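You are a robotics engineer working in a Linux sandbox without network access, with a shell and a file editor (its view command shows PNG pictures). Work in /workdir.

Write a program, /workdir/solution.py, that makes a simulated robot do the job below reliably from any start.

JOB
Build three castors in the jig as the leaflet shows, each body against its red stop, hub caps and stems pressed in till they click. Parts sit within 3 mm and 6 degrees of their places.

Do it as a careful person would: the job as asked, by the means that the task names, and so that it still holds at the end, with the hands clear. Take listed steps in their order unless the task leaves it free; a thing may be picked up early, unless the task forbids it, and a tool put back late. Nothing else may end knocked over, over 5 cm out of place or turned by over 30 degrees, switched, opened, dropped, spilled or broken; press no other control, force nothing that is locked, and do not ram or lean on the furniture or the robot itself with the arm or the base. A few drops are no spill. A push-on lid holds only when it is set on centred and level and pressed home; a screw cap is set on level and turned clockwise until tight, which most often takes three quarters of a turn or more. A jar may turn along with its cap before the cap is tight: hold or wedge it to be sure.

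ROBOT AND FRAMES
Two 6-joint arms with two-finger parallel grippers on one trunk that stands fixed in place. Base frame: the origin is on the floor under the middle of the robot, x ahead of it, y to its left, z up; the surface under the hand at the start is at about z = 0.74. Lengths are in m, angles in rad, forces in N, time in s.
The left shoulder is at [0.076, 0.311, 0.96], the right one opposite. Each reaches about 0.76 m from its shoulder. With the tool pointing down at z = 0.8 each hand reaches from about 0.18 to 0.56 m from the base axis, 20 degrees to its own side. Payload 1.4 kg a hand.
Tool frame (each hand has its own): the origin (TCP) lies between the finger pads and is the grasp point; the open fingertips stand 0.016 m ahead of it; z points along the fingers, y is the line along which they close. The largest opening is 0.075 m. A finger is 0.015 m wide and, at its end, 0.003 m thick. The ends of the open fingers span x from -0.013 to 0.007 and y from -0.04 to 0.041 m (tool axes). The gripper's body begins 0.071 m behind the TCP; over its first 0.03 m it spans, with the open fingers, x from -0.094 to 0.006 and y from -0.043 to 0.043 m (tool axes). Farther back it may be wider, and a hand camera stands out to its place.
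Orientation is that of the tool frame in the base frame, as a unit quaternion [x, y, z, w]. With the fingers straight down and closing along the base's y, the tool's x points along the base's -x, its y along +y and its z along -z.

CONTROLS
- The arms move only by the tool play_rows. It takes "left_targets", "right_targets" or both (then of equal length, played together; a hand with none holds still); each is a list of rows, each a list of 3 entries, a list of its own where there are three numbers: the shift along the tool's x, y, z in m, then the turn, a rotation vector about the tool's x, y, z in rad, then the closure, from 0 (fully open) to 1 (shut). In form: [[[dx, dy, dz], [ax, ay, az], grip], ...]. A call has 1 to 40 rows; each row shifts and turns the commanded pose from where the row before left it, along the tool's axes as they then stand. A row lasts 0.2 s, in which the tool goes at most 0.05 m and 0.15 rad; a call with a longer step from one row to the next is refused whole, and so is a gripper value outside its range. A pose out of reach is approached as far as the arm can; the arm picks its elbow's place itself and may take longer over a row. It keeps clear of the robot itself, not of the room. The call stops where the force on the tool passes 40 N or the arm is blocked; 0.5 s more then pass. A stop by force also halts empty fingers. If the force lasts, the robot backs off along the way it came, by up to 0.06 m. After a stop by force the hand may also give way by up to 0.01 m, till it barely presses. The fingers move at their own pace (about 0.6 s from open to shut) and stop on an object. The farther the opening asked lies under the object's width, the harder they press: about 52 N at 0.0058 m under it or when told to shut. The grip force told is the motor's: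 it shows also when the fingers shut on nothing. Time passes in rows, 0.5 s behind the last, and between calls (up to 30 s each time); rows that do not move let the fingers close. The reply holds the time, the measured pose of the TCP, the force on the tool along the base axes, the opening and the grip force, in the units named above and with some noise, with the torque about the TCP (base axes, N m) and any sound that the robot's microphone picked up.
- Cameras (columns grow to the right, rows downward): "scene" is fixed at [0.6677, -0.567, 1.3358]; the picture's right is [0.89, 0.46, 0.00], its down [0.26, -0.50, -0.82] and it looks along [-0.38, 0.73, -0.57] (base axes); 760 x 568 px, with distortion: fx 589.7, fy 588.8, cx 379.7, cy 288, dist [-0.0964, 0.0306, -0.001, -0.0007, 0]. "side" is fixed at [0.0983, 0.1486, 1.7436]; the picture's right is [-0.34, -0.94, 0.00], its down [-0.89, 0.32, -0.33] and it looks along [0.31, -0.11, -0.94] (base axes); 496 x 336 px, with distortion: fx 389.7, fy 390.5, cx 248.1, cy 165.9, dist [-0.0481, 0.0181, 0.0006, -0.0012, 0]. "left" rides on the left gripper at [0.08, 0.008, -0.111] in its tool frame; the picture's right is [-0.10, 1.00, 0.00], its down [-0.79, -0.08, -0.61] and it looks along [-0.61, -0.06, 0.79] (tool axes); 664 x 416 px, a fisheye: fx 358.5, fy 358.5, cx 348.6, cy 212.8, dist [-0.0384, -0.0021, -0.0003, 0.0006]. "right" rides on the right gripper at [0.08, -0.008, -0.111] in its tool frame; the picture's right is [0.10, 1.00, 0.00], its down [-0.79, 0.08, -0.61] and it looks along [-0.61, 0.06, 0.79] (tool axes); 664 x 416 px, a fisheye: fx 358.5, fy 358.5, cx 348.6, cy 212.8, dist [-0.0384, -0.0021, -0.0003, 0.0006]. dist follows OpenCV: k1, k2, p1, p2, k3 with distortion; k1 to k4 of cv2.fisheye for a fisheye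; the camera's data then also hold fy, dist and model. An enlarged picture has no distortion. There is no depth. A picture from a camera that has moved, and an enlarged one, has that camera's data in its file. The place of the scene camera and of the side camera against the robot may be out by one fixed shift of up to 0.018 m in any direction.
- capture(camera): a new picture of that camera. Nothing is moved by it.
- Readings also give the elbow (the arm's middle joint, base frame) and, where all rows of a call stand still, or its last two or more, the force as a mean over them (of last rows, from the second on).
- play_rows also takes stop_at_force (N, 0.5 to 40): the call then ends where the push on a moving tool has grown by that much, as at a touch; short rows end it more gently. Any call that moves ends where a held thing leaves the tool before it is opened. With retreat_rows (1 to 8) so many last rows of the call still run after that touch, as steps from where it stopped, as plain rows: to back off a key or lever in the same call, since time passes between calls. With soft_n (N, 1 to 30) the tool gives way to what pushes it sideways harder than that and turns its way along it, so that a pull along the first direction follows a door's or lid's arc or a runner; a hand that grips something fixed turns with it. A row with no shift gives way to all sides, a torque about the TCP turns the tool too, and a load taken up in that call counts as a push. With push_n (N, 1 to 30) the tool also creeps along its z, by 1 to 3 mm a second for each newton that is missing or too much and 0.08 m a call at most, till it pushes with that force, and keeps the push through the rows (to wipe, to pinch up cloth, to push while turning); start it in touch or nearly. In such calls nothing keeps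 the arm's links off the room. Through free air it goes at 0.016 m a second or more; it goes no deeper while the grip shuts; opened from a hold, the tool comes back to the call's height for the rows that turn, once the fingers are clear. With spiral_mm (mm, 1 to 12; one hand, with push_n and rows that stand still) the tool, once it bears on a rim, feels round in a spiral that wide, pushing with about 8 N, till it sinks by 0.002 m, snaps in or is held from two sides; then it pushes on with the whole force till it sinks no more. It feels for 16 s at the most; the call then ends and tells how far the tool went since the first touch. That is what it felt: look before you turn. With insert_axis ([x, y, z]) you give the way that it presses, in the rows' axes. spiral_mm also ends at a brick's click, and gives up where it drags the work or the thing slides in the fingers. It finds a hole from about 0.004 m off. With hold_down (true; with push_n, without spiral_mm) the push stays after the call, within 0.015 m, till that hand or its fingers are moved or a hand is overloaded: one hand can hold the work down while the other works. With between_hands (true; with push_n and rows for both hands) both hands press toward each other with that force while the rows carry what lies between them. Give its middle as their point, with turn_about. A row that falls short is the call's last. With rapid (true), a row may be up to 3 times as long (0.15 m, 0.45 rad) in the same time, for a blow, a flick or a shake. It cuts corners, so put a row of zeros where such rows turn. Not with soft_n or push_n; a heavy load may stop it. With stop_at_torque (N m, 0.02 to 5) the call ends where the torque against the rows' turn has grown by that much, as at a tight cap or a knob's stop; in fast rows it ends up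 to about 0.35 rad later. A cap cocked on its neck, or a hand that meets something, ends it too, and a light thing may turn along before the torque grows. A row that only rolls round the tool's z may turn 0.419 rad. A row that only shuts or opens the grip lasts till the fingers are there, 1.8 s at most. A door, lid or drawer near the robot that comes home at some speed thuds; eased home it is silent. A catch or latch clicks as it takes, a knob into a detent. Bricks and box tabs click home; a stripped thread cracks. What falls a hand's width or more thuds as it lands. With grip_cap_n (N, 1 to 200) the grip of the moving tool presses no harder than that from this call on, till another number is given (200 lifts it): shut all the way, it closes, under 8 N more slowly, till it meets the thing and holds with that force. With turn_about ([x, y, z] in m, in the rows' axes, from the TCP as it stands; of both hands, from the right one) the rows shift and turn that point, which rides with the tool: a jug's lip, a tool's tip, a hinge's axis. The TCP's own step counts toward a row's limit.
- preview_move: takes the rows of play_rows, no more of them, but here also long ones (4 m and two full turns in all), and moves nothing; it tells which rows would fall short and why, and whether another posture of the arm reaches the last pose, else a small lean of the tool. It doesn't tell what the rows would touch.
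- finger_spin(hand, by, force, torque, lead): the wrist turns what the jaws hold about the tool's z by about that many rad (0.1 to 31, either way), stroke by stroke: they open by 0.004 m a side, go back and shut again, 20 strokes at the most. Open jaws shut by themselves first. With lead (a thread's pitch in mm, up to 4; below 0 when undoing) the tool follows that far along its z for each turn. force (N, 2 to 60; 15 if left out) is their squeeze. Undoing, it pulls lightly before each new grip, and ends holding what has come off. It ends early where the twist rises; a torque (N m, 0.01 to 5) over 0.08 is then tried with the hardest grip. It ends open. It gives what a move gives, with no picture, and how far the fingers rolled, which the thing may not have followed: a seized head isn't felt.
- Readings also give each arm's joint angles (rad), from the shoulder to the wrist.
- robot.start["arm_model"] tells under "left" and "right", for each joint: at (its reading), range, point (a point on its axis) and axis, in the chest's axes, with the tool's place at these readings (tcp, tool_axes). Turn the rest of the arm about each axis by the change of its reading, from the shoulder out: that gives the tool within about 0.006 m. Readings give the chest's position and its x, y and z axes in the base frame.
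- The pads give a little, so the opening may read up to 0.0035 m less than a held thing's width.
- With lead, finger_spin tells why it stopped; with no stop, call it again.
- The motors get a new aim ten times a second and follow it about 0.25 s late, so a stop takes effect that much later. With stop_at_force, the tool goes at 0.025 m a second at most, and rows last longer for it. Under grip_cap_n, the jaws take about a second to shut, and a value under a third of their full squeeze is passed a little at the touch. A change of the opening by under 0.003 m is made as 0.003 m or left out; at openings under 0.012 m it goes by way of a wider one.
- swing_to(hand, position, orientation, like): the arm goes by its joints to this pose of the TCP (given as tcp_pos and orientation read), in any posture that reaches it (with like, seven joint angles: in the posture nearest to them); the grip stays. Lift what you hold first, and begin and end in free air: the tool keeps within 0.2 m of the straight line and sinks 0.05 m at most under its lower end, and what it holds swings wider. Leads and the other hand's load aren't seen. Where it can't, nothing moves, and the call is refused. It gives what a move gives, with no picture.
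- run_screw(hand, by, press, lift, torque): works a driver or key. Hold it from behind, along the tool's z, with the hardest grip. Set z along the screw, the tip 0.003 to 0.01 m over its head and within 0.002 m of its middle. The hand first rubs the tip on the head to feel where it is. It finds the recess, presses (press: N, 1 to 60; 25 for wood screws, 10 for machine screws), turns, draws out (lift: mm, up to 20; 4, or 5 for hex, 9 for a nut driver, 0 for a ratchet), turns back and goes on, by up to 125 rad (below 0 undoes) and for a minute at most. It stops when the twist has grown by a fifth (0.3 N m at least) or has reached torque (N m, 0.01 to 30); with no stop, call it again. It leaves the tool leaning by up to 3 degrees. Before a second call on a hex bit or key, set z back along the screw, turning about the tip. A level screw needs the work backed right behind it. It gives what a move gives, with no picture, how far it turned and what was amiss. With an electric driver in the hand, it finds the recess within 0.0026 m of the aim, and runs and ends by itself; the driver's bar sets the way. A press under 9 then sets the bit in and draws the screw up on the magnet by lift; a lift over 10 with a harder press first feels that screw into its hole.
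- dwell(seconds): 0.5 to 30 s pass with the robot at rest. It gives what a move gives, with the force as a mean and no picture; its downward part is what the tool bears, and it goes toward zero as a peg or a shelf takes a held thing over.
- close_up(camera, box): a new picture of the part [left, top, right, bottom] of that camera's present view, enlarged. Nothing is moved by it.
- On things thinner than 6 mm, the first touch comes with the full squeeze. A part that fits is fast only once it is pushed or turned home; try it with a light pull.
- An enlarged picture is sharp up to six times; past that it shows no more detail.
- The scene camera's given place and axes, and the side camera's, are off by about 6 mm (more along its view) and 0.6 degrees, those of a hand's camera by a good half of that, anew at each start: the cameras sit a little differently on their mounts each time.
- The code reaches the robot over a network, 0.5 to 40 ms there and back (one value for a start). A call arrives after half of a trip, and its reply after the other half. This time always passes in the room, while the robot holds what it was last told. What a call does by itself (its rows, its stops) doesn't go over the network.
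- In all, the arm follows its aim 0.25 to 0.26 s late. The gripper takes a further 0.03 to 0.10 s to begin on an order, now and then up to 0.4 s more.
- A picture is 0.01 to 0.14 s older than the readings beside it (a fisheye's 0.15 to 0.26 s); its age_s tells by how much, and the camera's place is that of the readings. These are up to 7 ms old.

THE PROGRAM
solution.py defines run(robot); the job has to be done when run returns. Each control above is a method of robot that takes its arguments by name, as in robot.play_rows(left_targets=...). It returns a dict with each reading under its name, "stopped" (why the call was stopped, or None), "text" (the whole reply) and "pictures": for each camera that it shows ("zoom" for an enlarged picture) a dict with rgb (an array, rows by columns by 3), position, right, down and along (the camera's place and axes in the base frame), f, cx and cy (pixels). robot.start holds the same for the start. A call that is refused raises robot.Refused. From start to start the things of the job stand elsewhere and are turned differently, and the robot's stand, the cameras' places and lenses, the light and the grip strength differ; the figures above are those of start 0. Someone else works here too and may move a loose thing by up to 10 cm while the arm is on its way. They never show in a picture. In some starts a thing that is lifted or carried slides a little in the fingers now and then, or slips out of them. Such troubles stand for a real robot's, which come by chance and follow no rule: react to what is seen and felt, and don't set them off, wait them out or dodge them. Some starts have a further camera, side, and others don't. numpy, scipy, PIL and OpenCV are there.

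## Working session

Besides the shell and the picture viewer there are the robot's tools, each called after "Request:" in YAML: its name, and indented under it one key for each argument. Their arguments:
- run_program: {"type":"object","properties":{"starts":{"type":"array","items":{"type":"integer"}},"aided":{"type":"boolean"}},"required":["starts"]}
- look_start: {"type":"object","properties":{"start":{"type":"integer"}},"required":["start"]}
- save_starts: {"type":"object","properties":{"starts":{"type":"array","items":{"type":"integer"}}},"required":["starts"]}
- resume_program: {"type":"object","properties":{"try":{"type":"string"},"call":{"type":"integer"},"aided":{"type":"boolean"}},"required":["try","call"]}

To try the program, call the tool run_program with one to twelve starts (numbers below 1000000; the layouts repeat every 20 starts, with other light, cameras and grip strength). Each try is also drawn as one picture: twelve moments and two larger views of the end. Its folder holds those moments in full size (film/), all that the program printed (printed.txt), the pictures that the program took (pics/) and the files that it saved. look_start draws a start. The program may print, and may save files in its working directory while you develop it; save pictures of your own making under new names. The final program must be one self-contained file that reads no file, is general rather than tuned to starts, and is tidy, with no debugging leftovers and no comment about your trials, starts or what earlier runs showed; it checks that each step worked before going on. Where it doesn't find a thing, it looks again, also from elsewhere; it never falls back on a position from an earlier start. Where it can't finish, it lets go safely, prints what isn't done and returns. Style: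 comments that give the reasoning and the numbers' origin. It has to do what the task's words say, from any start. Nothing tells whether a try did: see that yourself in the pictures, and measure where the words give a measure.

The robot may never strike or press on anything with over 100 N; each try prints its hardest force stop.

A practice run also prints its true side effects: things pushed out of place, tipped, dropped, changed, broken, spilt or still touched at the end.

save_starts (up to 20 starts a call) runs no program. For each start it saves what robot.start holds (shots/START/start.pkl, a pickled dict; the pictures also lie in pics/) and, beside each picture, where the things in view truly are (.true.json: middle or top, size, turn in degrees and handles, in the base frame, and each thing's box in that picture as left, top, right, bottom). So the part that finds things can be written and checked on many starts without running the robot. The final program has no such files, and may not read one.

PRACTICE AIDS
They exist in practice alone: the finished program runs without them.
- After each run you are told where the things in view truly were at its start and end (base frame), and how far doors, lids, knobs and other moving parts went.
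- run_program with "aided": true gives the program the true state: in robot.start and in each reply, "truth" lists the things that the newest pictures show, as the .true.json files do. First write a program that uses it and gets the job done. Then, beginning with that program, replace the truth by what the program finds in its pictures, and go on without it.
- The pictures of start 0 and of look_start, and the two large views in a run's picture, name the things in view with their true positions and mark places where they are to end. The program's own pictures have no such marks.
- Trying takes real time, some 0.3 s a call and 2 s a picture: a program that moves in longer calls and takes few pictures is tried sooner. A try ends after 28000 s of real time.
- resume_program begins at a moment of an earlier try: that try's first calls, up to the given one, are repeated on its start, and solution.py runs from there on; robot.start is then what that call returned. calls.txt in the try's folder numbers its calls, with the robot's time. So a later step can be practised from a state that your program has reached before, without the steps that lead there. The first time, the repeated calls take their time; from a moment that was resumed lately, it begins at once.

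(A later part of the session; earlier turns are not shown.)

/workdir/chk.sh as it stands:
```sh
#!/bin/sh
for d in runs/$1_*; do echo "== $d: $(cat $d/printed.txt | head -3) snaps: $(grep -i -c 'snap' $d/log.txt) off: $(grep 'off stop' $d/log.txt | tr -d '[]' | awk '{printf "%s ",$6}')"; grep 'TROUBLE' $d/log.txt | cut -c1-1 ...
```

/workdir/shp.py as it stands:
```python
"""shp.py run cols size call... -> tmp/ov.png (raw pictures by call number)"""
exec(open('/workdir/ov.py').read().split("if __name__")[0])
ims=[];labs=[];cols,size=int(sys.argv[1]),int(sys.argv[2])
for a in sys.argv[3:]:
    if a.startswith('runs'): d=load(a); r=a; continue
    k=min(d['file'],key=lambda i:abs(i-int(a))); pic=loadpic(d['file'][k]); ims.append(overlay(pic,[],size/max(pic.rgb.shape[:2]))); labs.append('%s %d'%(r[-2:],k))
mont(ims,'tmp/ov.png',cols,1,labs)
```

Request:
run_program:
  starts: [141,143,144,147,149,150,151,155,156,158,162,165]

```text
start 141: the program ran to its end; ended at 1419 s after 716 calls; force stops 0; side effects: none; picture: runs/048_start141/film.png
truly, at the start (base frame, m): castor axle middle [0.319, 0.018, 0.78], turned 30.0 degrees; castor wheel middle [0.35, 0.415, 0.757], turned -90.0 degrees; castor wheel middle [0.331, 0.26, 0.757], turned -40.0 degrees; castor body middle [0.36, -0.062, 0.758], turned -90.0 degrees; castor axle middle [0.323, -0.185, 0.772], turned 119.0 degrees; castor wheel middle [0.43, 0.415, 0.757], turned -90.0 degrees; castor wheel middle [0.43, 0.335, 0.757], turned -90.0 degrees; castor body middle [0.45, -0.062, 0.758], turned -90.0 degrees; castor axle middle [0.547, -0.214, 0.747], turned -178.0 degrees; castor wheel middle [0.522, 0.445, 0.757], turned -118.0 degrees; castor wheel middle [0.51, 0.335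, 0.757], turned -90.0 degrees; castor body middle [0.54, -0.062, 0.758], turned -90.0 degrees; hub cap middle [0.6, 0.19, 0.755], turned -90.0 degrees; castor stem middle [0.592, 0.406, 0.766], turned -90.0 degrees; hub cap middle [0.6, 0.13, 0.755], turned -90.0 degrees; castor stem middle [0.592, 0.351, 0.766], turned -90.0 degrees
truly, at the end (base frame, m): castor axle middle [0.47, 0.055, 0.79], turned 55.0 degrees; castor wheel middle [0.47, 0.235, 0.77], turned -173.0 degrees; castor wheel middle [0.47, 0.145, 0.806], turned -54.0 degrees; castor body middle [0.46, 0.048, 0.788], turned -90.0 degrees; castor axle middle [0.47, 0.145, 0.79], turned 155.0 degrees; castor wheel middle [0.47, 0.056, 0.77], turned -163.0 degrees; castor wheel middle [0.47, 0.145, 0.77], turned -161.0 degrees; castor body middle [0.46, 0.138, 0.788], turned -91.0 degrees; castor wheel middle [0.469, 0.236, 0.805], turned -155.0 degrees; castor wheel middle [0.47, 0.055, 0.805], turned -114.0 degrees; castor body middle [0.46, 0.229, 0.788], turned -91.0 degrees; hub cap middle [0.47, 0.055, 0.821], turned -68.0 degrees; castor stem middle [0.427, 0.122, 0.788], turned -91.0 degrees; hub cap middle [0.47, 0.145, 0.821], turned -54.0 degrees; castor stem middle [0.427, 0.032, 0.788], turned -90.0 degrees; hub cap middle [0.47, 0.235, 0.821], turned -30.0 degrees
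Not done: castor 3 lacks its stem and all after it: no stem is to be found

start 143: the program ran to its end; ended at 1173 s after 636 calls; force stops 0; side effects: none; picture: runs/048_start143/film.png
truly, at the start (base frame, m): castor axle middle [0.494, -0.148, 0.747], turned -5.0 degrees; castor wheel middle [0.279, 0.486, 0.757], turned -90.0 degrees; castor wheel middle [0.255, 0.326, 0.757], turned -40.0 degrees; castor body middle [0.289, 0.009, 0.758], turned -90.0 degrees; castor axle middle [0.255, -0.083, 0.78], turned 114.0 degrees; castor wheel middle [0.359, 0.486, 0.757], turned -90.0 degrees; castor wheel middle [0.359, 0.406, 0.757], turned -90.0 degrees; castor body middle [0.379, 0.009, 0.758], turned -90.0 degrees; castor axle middle [0.514, -0.074, 0.78], turned -128.0 degrees; castor wheel middle [0.581, 0.515, 0.757], turned -41.0 degrees; castor wheel middle [0.439, 0.406, 0.757], turned -90.0 degrees; castor body middle [0.469, 0.009, 0.758], turned -90.0 degrees; hub cap middle [0.529, 0.261, 0.755], turned -90.0 degrees; castor stem middle [0.521, 0.476, 0.766], turned -90.0 degrees; hub cap middle [0.529, 0.201, 0.755], turned -90.0 degrees; castor stem middle [0.521, 0.421, 0.766], turned -90.0 degrees
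truly, at the end (base frame, m): castor wheel middle [0.4, 0.306, 0.77], turned 174.0 degrees; castor wheel middle [0.4, 0.215, 0.805], turned -114.0 degrees; castor body middle [0.389, 0.299, 0.788], turned -89.0 degrees; castor axle middle [0.399, 0.126, 0.79], turned 151.0 degrees; castor wheel middle [0.399, 0.126, 0.77], turned 176.0 degrees; castor wheel middle [0.399, 0.216, 0.77], turned -162.0 degrees; castor body middle [0.389, 0.119, 0.788], turned -91.0 degrees; castor axle middle [0.399, 0.216, 0.79], turned -108.0 degrees; castor wheel middle [0.399, 0.306, 0.806], turned -64.0 degrees; castor wheel middle [0.4, 0.126, 0.805], turned -126.0 degrees; castor body middle [0.389, 0.208, 0.788], turned -91.0 degrees; hub cap middle [0.399, 0.126, 0.821], turned -114.0 degrees; castor stem middle [0.356, 0.283, 0.788], turned -89.0 degrees; hub cap middle [0.399, 0.216, 0.821], turned -90.0 degrees; castor stem middle [0.356, 0.193, 0.788], turned -91.0 degrees; hub cap middle [0.399, 0.306, 0.821], turned -77.0 degrees

start 144: the program ran to its end; ended at 1072 s after 641 calls; force stops 0; side effects: none; picture: runs/048_start144/film.png
truly, at the start (base frame, m): castor axle middle [0.322, -0.091, 0.78], turned 134.0 degrees; castor wheel middle [0.264, 0.508, 0.757], turned 137.0 degrees; castor wheel middle [0.264, 0.387, 0.757], turned 52.0 degrees; castor body middle [0.289, 0.009, 0.758], turned -90.0 degrees; castor axle middle [0.344, -0.057, 0.78], turned -2.0 degrees; castor wheel middle [0.359, 0.486, 0.757], turned -90.0 degrees; castor wheel middle [0.359, 0.406, 0.757], turned -90.0 degrees; castor body middle [0.379, 0.009, 0.758], turned -90.0 degrees; castor axle middle [0.504, -0.094, 0.78], turned -49.0 degrees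; castor wheel middle [0.439, 0.486, 0.757], turned -90.0 degrees; castor wheel middle [0.439, 0.406, 0.757], turned -90.0 degrees; castor body middle [0.469, 0.009, 0.758], turned -90.0 degrees; hub cap middle [0.529, 0.261, 0.755], turned -90.0 degrees; castor stem middle [0.521, 0.476, 0.766], turned -90.0 degrees; hub cap middle [0.529, 0.201, 0.755], turned -90.0 degrees; castor stem middle [0.521, 0.421, 0.766], turned -90.0 degrees
truly, at the end (base frame, m): castor axle middle [0.399, 0.216, 0.79], turned 180.0 degrees; castor wheel middle [0.399, 0.305, 0.77], turned 30.0 degrees; castor wheel middle [0.4, 0.305, 0.805], turned -8.0 degrees; castor body middle [0.39, 0.298, 0.788], turned -91.0 degrees; castor axle middle [0.399, 0.126, 0.79], turned 25.0 degrees; castor wheel middle [0.399, 0.126, 0.77], turned -173.0 degrees; castor wheel middle [0.399, 0.216, 0.77], turned -150.0 degrees; castor body middle [0.389, 0.119, 0.788], turned -89.0 degrees; castor axle middle [0.4, 0.306, 0.79], turned -2.0 degrees; castor wheel middle [0.399, 0.216, 0.805], turned -125.0 degrees; castor wheel middle [0.399, 0.126, 0.805], turned -137.0 degrees; castor body middle [0.389, 0.209, 0.788], turned -90.0 degrees; hub cap middle [0.399, 0.126, 0.821], turned -112.0 degrees; castor stem middle [0.356, 0.193, 0.788], turned -90.0 degrees; hub cap middle [0.399, 0.216, 0.821], turned -88.0 degrees; castor stem middle [0.356, 0.283, 0.788], turned 89.0 degrees

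start 147: the program ran to its end; ended at 1188 s after 648 calls; force stops 0; side effects: none; picture: runs/048_start147/film.png
truly, at the start (base frame, m): castor axle middle [0.351, -0.122, 0.78], turned 161.0 degrees; castor wheel middle [0.314, 0.45, 0.757], turned -90.0 degrees; castor wheel middle [0.314, 0.37, 0.757], turned -90.0 degrees; castor body middle [0.324, -0.027, 0.758], turned -90.0 degrees; castor axle middle [0.535, -0.097, 0.78], turned 138.0 degrees; castor wheel middle [0.394, 0.45, 0.757], turned -90.0 degrees; castor wheel middle [0.394, 0.37, 0.757], turned -90.0 degrees; castor body middle [0.414, -0.027, 0.758], turned -90.0 degrees; castor axle middle [0.286, -0.176, 0.747], turned -14.0 degrees; castor wheel middle [0.474, 0.45, 0.757], turned -90.0 degrees; castor wheel middle [0.474, 0.37, 0.757], turned -90.0 degrees; castor body middle [0.504, -0.027, 0.758], turned -90.0 degrees; hub cap middle [0.564, 0.225, 0.755], turned -90.0 degrees; castor stem middle [0.556, 0.441, 0.766], turned -90.0 degrees; hub cap middle [0.564, 0.165, 0.755], turned -90.0 degrees; castor stem middle [0.556, 0.386, 0.766], turned -90.0 degrees
truly, at the end (base frame, m): castor axle middle [0.435, 0.091, 0.79], turned -175.0 degrees; castor wheel middle [0.435, 0.271, 0.77], turned -174.0 degrees; castor wheel middle [0.434, 0.271, 0.805], turned -138.0 degrees; castor body middle [0.424, 0.264, 0.788], turned -89.0 degrees; castor axle middle [0.435, 0.181, 0.79], turned 150.0 degrees; castor wheel middle [0.435, 0.091, 0.77], turned -175.0 degrees; castor wheel middle [0.434, 0.181, 0.77], turned -161.0 degrees; castor body middle [0.425, 0.084, 0.788], turned -91.0 degrees; castor axle middle [0.435, 0.271, 0.79], turned 168.0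 degrees; castor wheel middle [0.435, 0.181, 0.805], turned -139.0 degrees; castor wheel middle [0.435, 0.09, 0.805], turned -139.0 degrees; castor body middle [0.425, 0.174, 0.788], turned -91.0 degrees; hub cap middle [0.435, 0.091, 0.821], turned -113.0 degrees; castor stem middle [0.392, 0.159, 0.788], turned -91.0 degrees; hub cap middle [0.435, 0.271, 0.821], turned -89.0 degrees; castor stem middle [0.392, 0.248, 0.788], turned -89.0 degrees

start 149: the program ran to its end; ended at 1048 s after 647 calls; force stops 0; side effects: none; picture: runs/048_start149/film.png
truly, at the start (base frame, m): castor axle middle [0.287, -0.12, 0.78], turned -79.0 degrees; castor wheel middle [0.314, 0.45, 0.757], turned -90.0 degrees; castor wheel middle [0.296, 0.341, 0.757], turned 24.0 degrees; castor body middle [0.324, -0.027, 0.758], turned -90.0 degrees; castor axle middle [0.535, -0.122, 0.78], turned -147.0 degrees; castor wheel middle [0.394, 0.45, 0.757], turned -90.0 degrees; castor wheel middle [0.394, 0.37, 0.757], turned -90.0 degrees; castor body middle [0.414, -0.027, 0.758], turned -90.0 degrees; castor axle middle [0.59, -0.056, 0.78], turned -65.0 degrees; castor wheel middle [0.474, 0.45, 0.757], turned -90.0 degrees; castor wheel middle [0.474, 0.37, 0.757], turned -90.0 degrees; castor body middle [0.504, -0.027, 0.758], turned -90.0 degrees; hub cap middle [0.564, 0.225, 0.755], turned -90.0 degrees; castor stem middle [0.556, 0.441, 0.766], turned -90.0 degrees; hub cap middle [0.564, 0.165, 0.755], turned -90.0 degrees; castor stem middle [0.556, 0.386, 0.766], turned -90.0 degrees
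truly, at the end (base frame, m): castor axle middle [0.434, 0.091, 0.79], turned -42.0 degrees; castor wheel middle [0.435, 0.271, 0.77], turned -163.0 degrees; castor wheel middle [0.435, 0.271, 0.805], turned -12.0 degrees; castor body middle [0.425, 0.264, 0.788], turned -91.0 degrees; castor axle middle [0.435, 0.181, 0.79], turned -131.0 degrees; castor wheel middle [0.434, 0.181, 0.77], turned -173.0 degrees; castor wheel middle [0.434, 0.091, 0.77], turned -162.0 degrees; castor body middle [0.424, 0.083, 0.788], turned -90.0 degrees; castor axle middle [0.435, 0.271, 0.79], turned -18.0 degrees; castor wheel middle [0.435, 0.181, 0.805], turned -127.0 degrees; castor wheel middle [0.434, 0.091, 0.805], turned -127.0 degrees; castor body middle [0.425, 0.174, 0.788], turned -91.0 degrees; hub cap middle [0.434, 0.091, 0.821], turned -102.0 degrees; castor stem middle [0.392, 0.249, 0.788], turned -91.0 degrees; hub cap middle [0.435, 0.181, 0.821], turned -88.0 degrees; castor stem middle [0.391, 0.158, 0.788], turned -91.0 degrees

start 150: the program ran to its end; ended at 1075 s after 685 calls; force stops 0; side effects: none; picture: runs/048_start150/film.png
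truly, at the start (base frame, m): castor axle middle [0.338, 0.02, 0.78], turned -82.0 degrees; castor wheel middle [0.33, 0.445, 0.757], turned -63.0 degrees; castor wheel middle [0.35, 0.335, 0.757], turned -90.0 degrees; castor body middle [0.36, -0.062, 0.758], turned -90.0 degrees; castor axle middle [0.314, -0.154, 0.78], turned -69.0 degrees; castor wheel middle [0.43, 0.415, 0.757], turned -90.0 degrees; castor wheel middle [0.43, 0.335, 0.757], turned -90.0 degrees; castor body middle [0.45, -0.062, 0.758], turned -90.0 degrees; castor axle middle [0.366, -0.158, 0.78], turned 132.0 degrees; castor wheel middle [0.51, 0.415, 0.757], turned -90.0 degrees; castor wheel middle [0.51, 0.335, 0.757], turned -90.0 degrees; castor body middle [0.54, -0.062, 0.758], turned -90.0 degrees; hub cap middle [0.6, 0.19, 0.755], turned -90.0 degrees; castor stem middle [0.592, 0.406, 0.766], turned -90.0 degrees; hub cap middle [0.6, 0.13, 0.755], turned -90.0 degrees; castor stem middle [0.592, 0.351, 0.766], turned -90.0 degrees
truly, at the end (base frame, m): castor axle middle [0.47, 0.055, 0.79], turned -68.0 degrees; castor wheel middle [0.47, 0.235, 0.77], turned -146.0 degrees; castor wheel middle [0.471, 0.145, 0.805], turned -118.0 degrees; castor body middle [0.46, 0.138, 0.788], turned -91.0 degrees; castor axle middle [0.47, 0.145, 0.79], turned -37.0 degrees; castor wheel middle [0.47, 0.145, 0.77], turned -164.0 degrees; castor wheel middle [0.47, 0.055, 0.77], turned -149.0 degrees; castor body middle [0.46, 0.049, 0.788], turned -90.0 degrees; castor axle middle [0.47, 0.235, 0.79], turned 178.0 degrees; castor wheel middle [0.471, 0.235, 0.805], turned -114.0 degrees; castor wheel middle [0.47, 0.056, 0.805], turned -126.0 degrees; castor body middle [0.46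, 0.228, 0.788], turned -91.0 degrees; hub cap middle [0.47, 0.055, 0.821], turned -77.0 degrees; castor stem middle [0.427, 0.123, 0.788], turned -91.0 degrees; hub cap middle [0.47, 0.145, 0.821], turned -58.0 degrees; castor stem middle [0.427, 0.213, 0.788], turned -91.0 degrees

start 151: the program ran to its end; ended at 1099 s after 678 calls; force stops 0; side effects: none; picture: runs/048_start151/film.png
truly, at the start (base frame, m): castor axle middle [0.266, 0.017, 0.78], turned -14.0 degrees; castor wheel middle [0.314, 0.45, 0.757], turned -90.0 degrees; castor wheel middle [0.334, 0.323, 0.757], turned -144.0 degrees; castor body middle [0.324, -0.027, 0.758], turned -90.0 degrees; castor axle middle [0.532, -0.105, 0.78], turned -162.0 degrees; castor wheel middle [0.617, 0.479, 0.757], turned 11.0 degrees; castor wheel middle [0.394, 0.37, 0.757], turned -90.0 degrees; castor body middle [0.414, -0.027, 0.758], turned -90.0 degrees; castor axle middle [0.281, 0.061, 0.78], turned -155.0 degrees; castor wheel middle [0.502, 0.472, 0.757], turned 140.0 degrees; castor wheel middle [0.474, 0.37, 0.757], turned -90.0 degrees; castor body middle [0.504, -0.027, 0.758], turned -90.0 degrees; hub cap middle [0.564, 0.225, 0.755], turned -90.0 degrees; castor stem middle [0.556, 0.441, 0.766], turned -90.0 degrees; hub cap middle [0.564, 0.165, 0.755], turned -90.0 degrees; castor stem middle [0.556, 0.386, 0.766], turned -90.0 degrees
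truly, at the end (base frame, m): castor axle middle [0.435, 0.091, 0.79], turned 23.0 degrees; castor wheel middle [0.435, 0.18, 0.77], turned 117.0 degrees; castor wheel middle [0.435, 0.091, 0.806], turned -178.0 degrees; castor body middle [0.425, 0.263, 0.788], turned -91.0 degrees; castor wheel middle [0.435, 0.27, 0.805], turned -11.0 degrees; castor wheel middle [0.435, 0.091, 0.77], turned -162.0 degrees; castor body middle [0.424, 0.084, 0.788], turned -90.0 degrees; castor axle middle [0.435, 0.18, 0.79], turned -113.0 degrees; castor wheel middle [0.434, 0.18, 0.805], turned 116.0 degrees; castor wheel middle [0.435, 0.27, 0.77], turned -163.0 degrees; castor body middle [0.424, 0.174, 0.788], turned -90.0 degrees; hub cap middle [0.435, 0.091, 0.821], turned -100.0 degrees; castor stem middle [0.391, 0.158, 0.788], turned -90.0 degrees; hub cap middle [0.435, 0.18, 0.821], turned -85.0 degrees; castor stem middle [0.392, 0.248, 0.788], turned -91.0 degrees; hub cap middle [0.435, 0.27, 0.821], turned -76.0 degrees

start 155: the program ran to its end; ended at 925 s after 546 calls; force stops 0; side effects: none; picture: runs/048_start155/film.png
truly, at the start (base frame, m): castor axle middle [0.505, -0.132, 0.78], turned 106.0 degrees; castor wheel middle [0.279, 0.415, 0.757], turned -90.0 degrees; castor wheel middle [0.279, 0.335, 0.757], turned -90.0 degrees; castor body middle [0.289, -0.062, 0.758], turned -90.0 degrees; castor axle middle [0.308, -0.146, 0.78], turned -27.0 degrees; castor wheel middle [0.359, 0.415, 0.757], turned -90.0 degrees; castor wheel middle [0.359, 0.335, 0.757], turned -90.0 degrees; castor body middle [0.379, -0.062, 0.758], turned -90.0 degrees; castor axle middle [0.233, 0.03, 0.78], turned 174.0 degrees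; castor wheel middle [0.465, 0.447, 0.757], turned -144.0 degrees; castor wheel middle [0.439, 0.335, 0.757], turned -90.0 degrees; castor body middle [0.469, -0.062, 0.758], turned -90.0 degrees; hub cap middle [0.529, 0.19, 0.755], turned -90.0 degrees; castor stem middle [0.521, 0.406, 0.766], turned -90.0 degrees; hub cap middle [0.529, 0.13, 0.755], turned -90.0 degrees; castor stem middle [0.521, 0.351, 0.766], turned -90.0 degrees
truly, at the end (base frame, m): castor axle middle [0.4, 0.235, 0.79], turned 141.0 degrees; castor wheel middle [0.399, 0.145, 0.805], turned -173.0 degrees; castor wheel middle [0.4, 0.235, 0.805], turned -151.0 degrees; castor body middle [0.39, 0.228, 0.788], turned -91.0 degrees; castor axle middle [0.399, 0.055, 0.79], turned -4.0 degrees; castor wheel middle [0.399, 0.145, 0.77], turned -175.0 degrees; castor wheel middle [0.4, 0.235, 0.77], turned -149.0 degrees; castor body middle [0.389, 0.048, 0.788], turned -89.0 degrees; castor wheel middle [0.399, 0.056, 0.806], turned 154.0 degrees; castor wheel middle [0.399, 0.055, 0.77], turned -162.0 degrees; castor body middle [0.39, 0.138, 0.788], turned -91.0 degrees; hub cap middle [0.399, 0.055, 0.821], turned -116.0 degrees; castor stem middle [0.356, 0.213, 0.788], turned -91.0 degrees; hub cap middle [0.399, 0.145, 0.821], turned -91.0 degrees; castor stem middle [0.356, 0.123, 0.788], turned -91.0 degrees; hub cap middle [0.4, 0.235, 0.821], turned -89.0 degrees

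start 156: the program ran to its end; ended at 1121 s after 631 calls; force stops 0; side effects: none; picture: runs/048_start156/film.png
truly, at the start (base frame, m): castor axle middle [0.298, -0.139, 0.747], turned 3.0 degrees; castor wheel middle [0.279, 0.486, 0.757], turned -90.0 degrees; castor wheel middle [0.279, 0.406, 0.757], turned -90.0 degrees; castor body middle [0.289, 0.009, 0.758], turned -90.0 degrees; castor axle middle [0.523, -0.091, 0.78], turned -66.0 degrees; castor wheel middle [0.359, 0.486, 0.757], turned -90.0 degrees; castor wheel middle [0.359, 0.406, 0.757], turned -90.0 degrees; castor body middle [0.379, 0.009, 0.758], turned -90.0 degrees; castor axle middle [0.472, -0.086, 0.78], turned -151.0 degrees; castor wheel middle [0.439, 0.486, 0.757], turned -90.0 degrees; castor wheel middle [0.439, 0.406, 0.757], turned -90.0 degrees; castor body middle [0.469, 0.009, 0.758], turned -90.0 degrees; hub cap middle [0.529, 0.261, 0.755], turned -90.0 degrees; castor stem middle [0.521, 0.476, 0.766], turned -90.0 degrees; hub cap middle [0.529, 0.201, 0.755], turned -90.0 degrees; castor stem middle [0.521, 0.421, 0.766], turned -90.0 degrees
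truly, at the end (base frame, m): castor axle middle [0.399, 0.306, 0.79], turned 71.0 degrees; castor wheel middle [0.399, 0.306, 0.77], turned 174.0 degrees; castor wheel middle [0.399, 0.306, 0.805], turned -136.0 degrees; castor body middle [0.389, 0.299, 0.788], turned -90.0 degrees; castor axle middle [0.399, 0.216, 0.79], turned -42.0 degrees; castor wheel middle [0.399, 0.126, 0.77], turned 174.0 degrees; castor wheel middle [0.399, 0.216, 0.77], turned -162.0 degrees; castor body middle [0.389, 0.12, 0.788], turned -90.0 degrees; castor axle middle [0.399, 0.126, 0.79], turned -124.0 degrees; castor wheel middle [0.399, 0.216, 0.806], turned -126.0 degrees; castor wheel middle [0.399, 0.126, 0.805], turned -126.0 degrees; castor body middle [0.389, 0.209, 0.788], turned -90.0 degrees; hub cap middle [0.399, 0.126, 0.821], turned -114.0 degrees; castor stem middle [0.356, 0.283, 0.788], turned -90.0 degrees; hub cap middle [0.399, 0.216, 0.821], turned -89.0 degrees; castor stem middle [0.356, 0.193, 0.788], turned -90.0 degrees

start 158: the program ran to its end; ended at 984 s after 590 calls; force stops 0; side effects: none; picture: runs/048_start158/film.png
truly, at the start (base frame, m): castor axle middle [0.271, 0.062, 0.78], turned -58.0 degrees; castor wheel middle [0.29, 0.453, 0.757], turned -135.0 degrees; castor wheel middle [0.302, 0.344, 0.757], turned 117.0 degrees; castor body middle [0.324, -0.027, 0.758], turned -90.0 degrees; castor axle middle [0.294, -0.117, 0.78], turned -113.0 degrees; castor wheel middle [0.394, 0.45, 0.757], turned -90.0 degrees; castor wheel middle [0.394, 0.37, 0.757], turned -90.0 degrees; castor body middle [0.414, -0.027, 0.758], turned -90.0 degrees; castor axle middle [0.585, -0.087, 0.78], turned 33.0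 degrees; castor wheel middle [0.501, 0.484, 0.757], turned 64.0 degrees; castor wheel middle [0.474, 0.37, 0.757], turned -90.0 degrees; castor body middle [0.504, -0.027, 0.758], turned -90.0 degrees; hub cap middle [0.564, 0.225, 0.755], turned -90.0 degrees; castor stem middle [0.556, 0.441, 0.766], turned -90.0 degrees; hub cap middle [0.564, 0.165, 0.755], turned -90.0 degrees; castor stem middle [0.556, 0.386, 0.766], turned -90.0 degrees
truly, at the end (base frame, m): castor axle middle [0.434, 0.09, 0.79], turned -36.0 degrees; castor wheel middle [0.435, 0.27, 0.77], turned 127.0 degrees; castor wheel middle [0.435, 0.27, 0.805], turned 92.0 degrees; castor body middle [0.425, 0.264, 0.788], turned -91.0 degrees; castor axle middle [0.435, 0.18, 0.79], turned -64.0 degrees; castor wheel middle [0.434, 0.09, 0.77], turned -172.0 degrees; castor wheel middle [0.434, 0.18, 0.77], turned -151.0 degrees; castor body middle [0.424, 0.083, 0.788], turned -90.0 degrees; castor axle middle [0.435, 0.27, 0.79], turned 69.0 degrees; castor wheel middle [0.435, 0.18, 0.805], turned 25.0 degrees; castor wheel middle [0.434, 0.09, 0.805], turned -127.0 degrees; castor body middle [0.425, 0.173, 0.788], turned -91.0 degrees; hub cap middle [0.434, 0.09, 0.821], turned -115.0 degrees; castor stem middle [0.392, 0.248, 0.788], turned -91.0 degrees; hub cap middle [0.435, 0.18, 0.821], turned -91.0 degrees; castor stem middle [0.391, 0.158, 0.788], turned -91.0 degrees

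start 162: the program ran to its end; ended at 1319 s after 736 calls; force stops 0; side effects: none; picture: runs/048_start162/film.png
truly, at the start (base frame, m): castor axle middle [0.299, -0.09, 0.78], turned -139.0 degrees; castor wheel middle [0.279, 0.486, 0.757], turned -90.0 degrees; castor wheel middle [0.269, 0.346, 0.757], turned 102.0 degrees; castor body middle [0.289, 0.009, 0.758], turned -90.0 degrees; castor axle middle [0.566, -0.013, 0.78], turned 178.0 degrees; castor wheel middle [0.578, 0.517, 0.757], turned 125.0 degrees; castor wheel middle [0.359, 0.406, 0.757], turned -90.0 degrees; castor body middle [0.379, 0.009, 0.758], turned -90.0 degrees; castor axle middle [0.473, -0.149, 0.747], turned 1.0 degrees; castor wheel middle [0.412, 0.511, 0.757], turned 96.0 degrees; castor wheel middle [0.439, 0.406, 0.757], turned -90.0 degrees; castor body middle [0.469, 0.009, 0.758], turned -90.0 degrees; hub cap middle [0.529, 0.261, 0.755], turned -90.0 degrees; castor stem middle [0.521, 0.476, 0.766], turned -90.0 degrees; hub cap middle [0.529, 0.201, 0.755], turned -90.0 degrees; castor stem middle [0.521, 0.421, 0.766], turned -90.0 degrees
truly, at the end (base frame, m): castor axle middle [0.399, 0.126, 0.79], turned -102.0 degrees; castor wheel middle [0.399, 0.306, 0.77], turned 162.0 degrees; castor wheel middle [0.399, 0.216, 0.806], turned 31.0 degrees; castor body middle [0.389, 0.299, 0.788], turned -90.0 degrees; castor axle middle [0.399, 0.216, 0.79], turned -156.0 degrees; castor wheel middle [0.399, 0.306, 0.805], turned 102.0 degrees; castor wheel middle [0.399, 0.216, 0.77], turned -160.0 degrees; castor body middle [0.389, 0.209, 0.788], turned -90.0 degrees; castor axle middle [0.399, 0.306, 0.79], turned 103.0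 degrees; castor wheel middle [0.4, 0.126, 0.805], turned 36.0 degrees; castor wheel middle [0.399, 0.126, 0.77], turned -162.0 degrees; castor body middle [0.389, 0.119, 0.788], turned -91.0 degrees; hub cap middle [0.399, 0.126, 0.821], turned -113.0 degrees; castor stem middle [0.356, 0.283, 0.788], turned -90.0 degrees; hub cap middle [0.399, 0.216, 0.821], turned -88.0 degrees; castor stem middle [0.356, 0.104, 0.788], turned -91.0 degrees

start 165: the program ran to its end; ended at 1244 s after 726 calls; force stops 0; side effects: none; picture: runs/048_start165/film.png
truly, at the start (base frame, m): castor axle middle [0.343, -0.105, 0.747], turned 178.0 degrees; castor wheel middle [0.314, 0.521, 0.757], turned -90.0 degrees; castor wheel middle [0.314, 0.406, 0.757], turned 48.0 degrees; castor body middle [0.324, 0.044, 0.758], turned -90.0 degrees; castor axle middle [0.301, -0.047, 0.78], turned -47.0 degrees; castor wheel middle [0.394, 0.521, 0.757], turned -90.0 degrees; castor wheel middle [0.394, 0.441, 0.757], turned -90.0 degrees; castor body middle [0.414, 0.044, 0.758], turned -90.0 degrees; castor axle middle [0.28, 0.105, 0.78], turned -95.0 degrees; castor wheel middle [0.474, 0.521, 0.757], turned -90.0 degrees; castor wheel middle [0.627, 0.541, 0.757], turned -19.0 degrees; castor body middle [0.504, 0.044, 0.758], turned -90.0 degrees; hub cap middle [0.564, 0.296, 0.755], turned -90.0 degrees; castor stem middle [0.556, 0.512, 0.766], turned -90.0 degrees; hub cap middle [0.564, 0.236, 0.755], turned -90.0 degrees; castor stem middle [0.556, 0.457, 0.766], turned -90.0 degrees
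truly, at the end (base frame, m): castor axle middle [0.435, 0.341, 0.79], turned -56.0 degrees; castor wheel middle [0.434, 0.161, 0.77], turned -173.0 degrees; castor wheel middle [0.435, 0.251, 0.77], turned -25.0 degrees; castor body middle [0.425, 0.335, 0.788], turned -89.0 degrees; castor wheel middle [0.435, 0.341, 0.77], turned -176.0 degrees; castor wheel middle [0.435, 0.16, 0.805], turned -142.0 degrees; castor body middle [0.425, 0.153, 0.788], turned -90.0 degrees; castor axle middle [0.434, 0.161, 0.79], turned -72.0 degrees; castor wheel middle [0.435, 0.252, 0.806], turned -125.0 degrees; castor wheel middle [0.435, 0.342, 0.806], turned -30.0 degrees; castor body middle [0.425, 0.245, 0.788], turned -90.0 degrees; hub cap middle [0.434, 0.161, 0.821], turned -114.0 degrees; castor stem middle [0.392, 0.318, 0.788], turned -89.0 degrees; hub cap middle [0.435, 0.251, 0.821], turned -88.0 degrees; castor stem middle [0.392, 0.228, 0.788], turned -90.0 degrees; hub cap middle [0.435, 0.341, 0.821], turned -67.0 degrees
```

```bash
cd /workdir; ./chk.sh 048 | cut -c1-150 | uniq -c | head -50; R=runs/048_start141; n=$(grep "DONE stem 1" $R/log.txt | awk '{print $1}'); awk -v n=$n '$1>=n' $R/log.txt | grep -v "jig o\|landed\| fit o\|candidate" | cut -c1-140 | head -40
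```

```text
      1 == runs/048_start141: Not done: castor 3 lacks its stem and all after it: no stem is to be found snaps: 5 off: 0.54 0.39 
      1 504 TROUBLE Stopped('stopped in row 5 (left hand): the held thing left the tool; the commanded pose is now the
      1 619 TROUBLE Lost('the stem is not where it was')
      1 634 TROUBLE Lost('the stem cannot be brought to the nest')
      1 == runs/048_start143:  snaps: 6 off: 1.06 0.12 1.77 -0.17 
      1 128 TROUBLE Lost('the axle is not where it was')
      1 == runs/048_start144:  snaps: 6 off: 1.63 -0.15 1.99 0.14 0.25 
      1 497 TROUBLE Stopped('stopped in row 7 (left hand): the held thing left the tool; the commanded pose is now the
      1 == runs/048_start147:  snaps: 6 off: 1.18 1.23 1.52 0.12 
      1 467 TROUBLE Lost('the cap cannot be brought to the nest')
      1 == runs/048_start149:  snaps: 6 off: 0.4 1.07 1.1 
      1 118 TROUBLE Trouble('the fingers do not get round the axle')
      1 425 TROUBLE Trouble('the fingers do not get round the cap')
      1 == runs/048_start150:  snaps: 6 off: 1.97 0.42 1.15 0.95 
      1 == runs/048_start151:  snaps: 6 off: 2.12 0.18 1.36 0.24 0.55 
      1 168 TROUBLE Stopped('stopped in row 19 (left hand): the held thing left the tool; the commanded pose is now th
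      1 == runs/048_start155:  snaps: 6 off: 2.06 0.18 1.07 0.69 
      1 == runs/048_start156:  snaps: 6 off: 2.06 0.97 1.98 0.72 1.88 -0.15 
      1 == runs/048_start158:  snaps: 6 off: -0.08 0.37 0.75 
      1 100 TROUBLE Trouble('the fingers do not get round the axle')
      1 == runs/048_start162:  snaps: 6 off: 1.01 1.94 0.36 1.54 0.22 
      1 126 TROUBLE Lost('the axle is not where it was')
      1 145 TROUBLE Stopped('stopped in row 6 (right hand): the held thing left the tool; the commanded pose is now th
      1 == runs/048_start165:  snaps: 6 off: -0.44 2.13 1.33 0.32 1.76 -0. 
      1 165 TROUBLE Lost('the wheel is not where it was')
      1 305 TROUBLE Stopped('stopped in row 16 (left hand): the held thing left the tool; the commanded pose is now th
616 DONE stem 1 1070.90
616 ways stem 2 inf None 1
616 detour 9.88 left [153.8  262.73   5.77] [-132.94  -19.11    0.  ] -120.00 False
619 TROUBLE Lost('the stem is not where it was')
628 confirm stem 0.04 [ 80. 265.  17.]
629 guess 0.36 [120.14 264.88   5.31] [-0.68 -0.04  0.73]
630 confirm stem 0.00 [117. 127.   6.]
631 guess 0.52 [101.41 146.19  29.89] [ 0.84  0.12 -0.53]
634 stereo 0.70 0.74 0.67 [115.67 150.15  17.35] [ 0.81  0.02 -0.58] False
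634 ways stem 2 inf None 1
634 ways stem 2 inf None 1
634 TROUBLE Lost('the stem cannot be brought to the nest')
641 confirm stem 0.03 [-42. 122.  27.]
642 guess 0.38 [ 13.99 110.16  28.36] [-0.99  0.04  0.13]
645 stereo 0.36 0.31 0.39 [-12.43 111.02  40.  ] [-1.    0.02  0.  ] False
650 confirm stem 0.00 [-21. 163.   5.]
651 guess 0.15 [-36.18 140.59   7.36] [-0.46 -0.88  0.12]
688 confirm stem 0.00 [  35. -104.   16.]
689 guess 0.33 [ 29.25 -64.61  31.57] [ 0.2  -0.93 -0.29]
692 confirm stem 0.01 [-226.  206.   -3.]
693 guess 0.07 [-223.47  205.66  -11.51] [-0.24 -0.76  0.6 ]
712 off stop 0.74 [-0.07  0.54  0.38] -0.57
715 off stop 0.71 [0.22 0.39 0.08] -0.76
716 cpu 390.90
```

```bash
cd /workdir; R=runs/048_start141; awk '$1>=490 && $1<=525' $R/log.txt | grep -v "jig o\|landed\| fit o\|candidate" | cut -c1-140 | head -30;  awk '$1>=616 && $1<=619' $R/log.txt | cut -c1-130 | tail -14; python3 shp.py 4 400 $R 501 510 513 618 619 623 631 634
```

```text
495 sitting cap 0.75 [-0.56  0.61 -0.24] 0.95 0.01
495 DONE cap 2 866.80
495 ways stem 0 1.03 left 3
500 pick miss [ 0.37  0.72 -0.63] [-0.    0.07  0.18]
502 shut 9.70 50.40
504 STOPPED stopped in row 5 (left hand): the held thing left the tool; the commanded pose is now the measured one
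504 TEXT stopped in row 5 (left hand): the held thing left the tool; the commanded pose is now the measured one
504 TROUBLE Stopped('stopped in row 5 (left hand): the held thing left the tool; the commanded pose is now the measured one')
513 confirm stem 0.25 [-35. 121.  27.]
514 guess 0.57 [ 29.18 110.4   28.57] [-1.    0.   -0.07]
517 stereo 0.60 0.00 0.60 [  4.15 110.61  30.79] [-1.    0.   -0.09] False
520 confirm stem 0.65 [154. 263.   6.]
520 ways stem 0 1.08 left 3
525 pick miss [-0.49  0.93 -0.43] [-0.07  0.16  0.01]
616 DONE stem 1 1070.90
616 ways stem 2 inf None 1
616 detour 9.88 left [153.8  262.73   5.77] [-132.94  -19.11    0.  ] -120.00 False
618    jig o1057_jig n 0 share 0.00 moved [0. 0. 0.] [0. 0. 0.]
618    fit o1058_stem n 104 share 0.19 moved [-2.38  2.96 -5.97] [ 4.26  0.03 -0.51]
619    jig o1059_jig n 0 share 0.00 moved [0. 0. 0.] [0. 0. 0.]
619    fit o1060_stem n 221 share 0.20 moved [-1.89  2.26 -1.53] [ 3.97  0.01 -0.46]
619    fit o1061_stem n 221 share 0.19 moved [-2.14  0.12 -2.73] [ 0.36  0.14 -0.1 ]
619    fit o1062_stem n 221 share 0.20 moved [-0.47  0.05 -2.14] [ 0.29  0.09 -0.04]
619    fit o1063_stem n 221 share 0.21 moved [-2.05 -0.06 -1.48] [ 0.06 -0.02 -0.07]
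619    fit o1064_stem n 221 share 0.20 moved [-1.36  1.82 -3.08] [ 0.02  0.04 -0.02]
619    fit o1065_stem n 221 share 0.21 moved [-1.84 -1.99 -1.37] [-0.29  0.01 -0.03]
619 TROUBLE Lost('the stem is not where it was')
```

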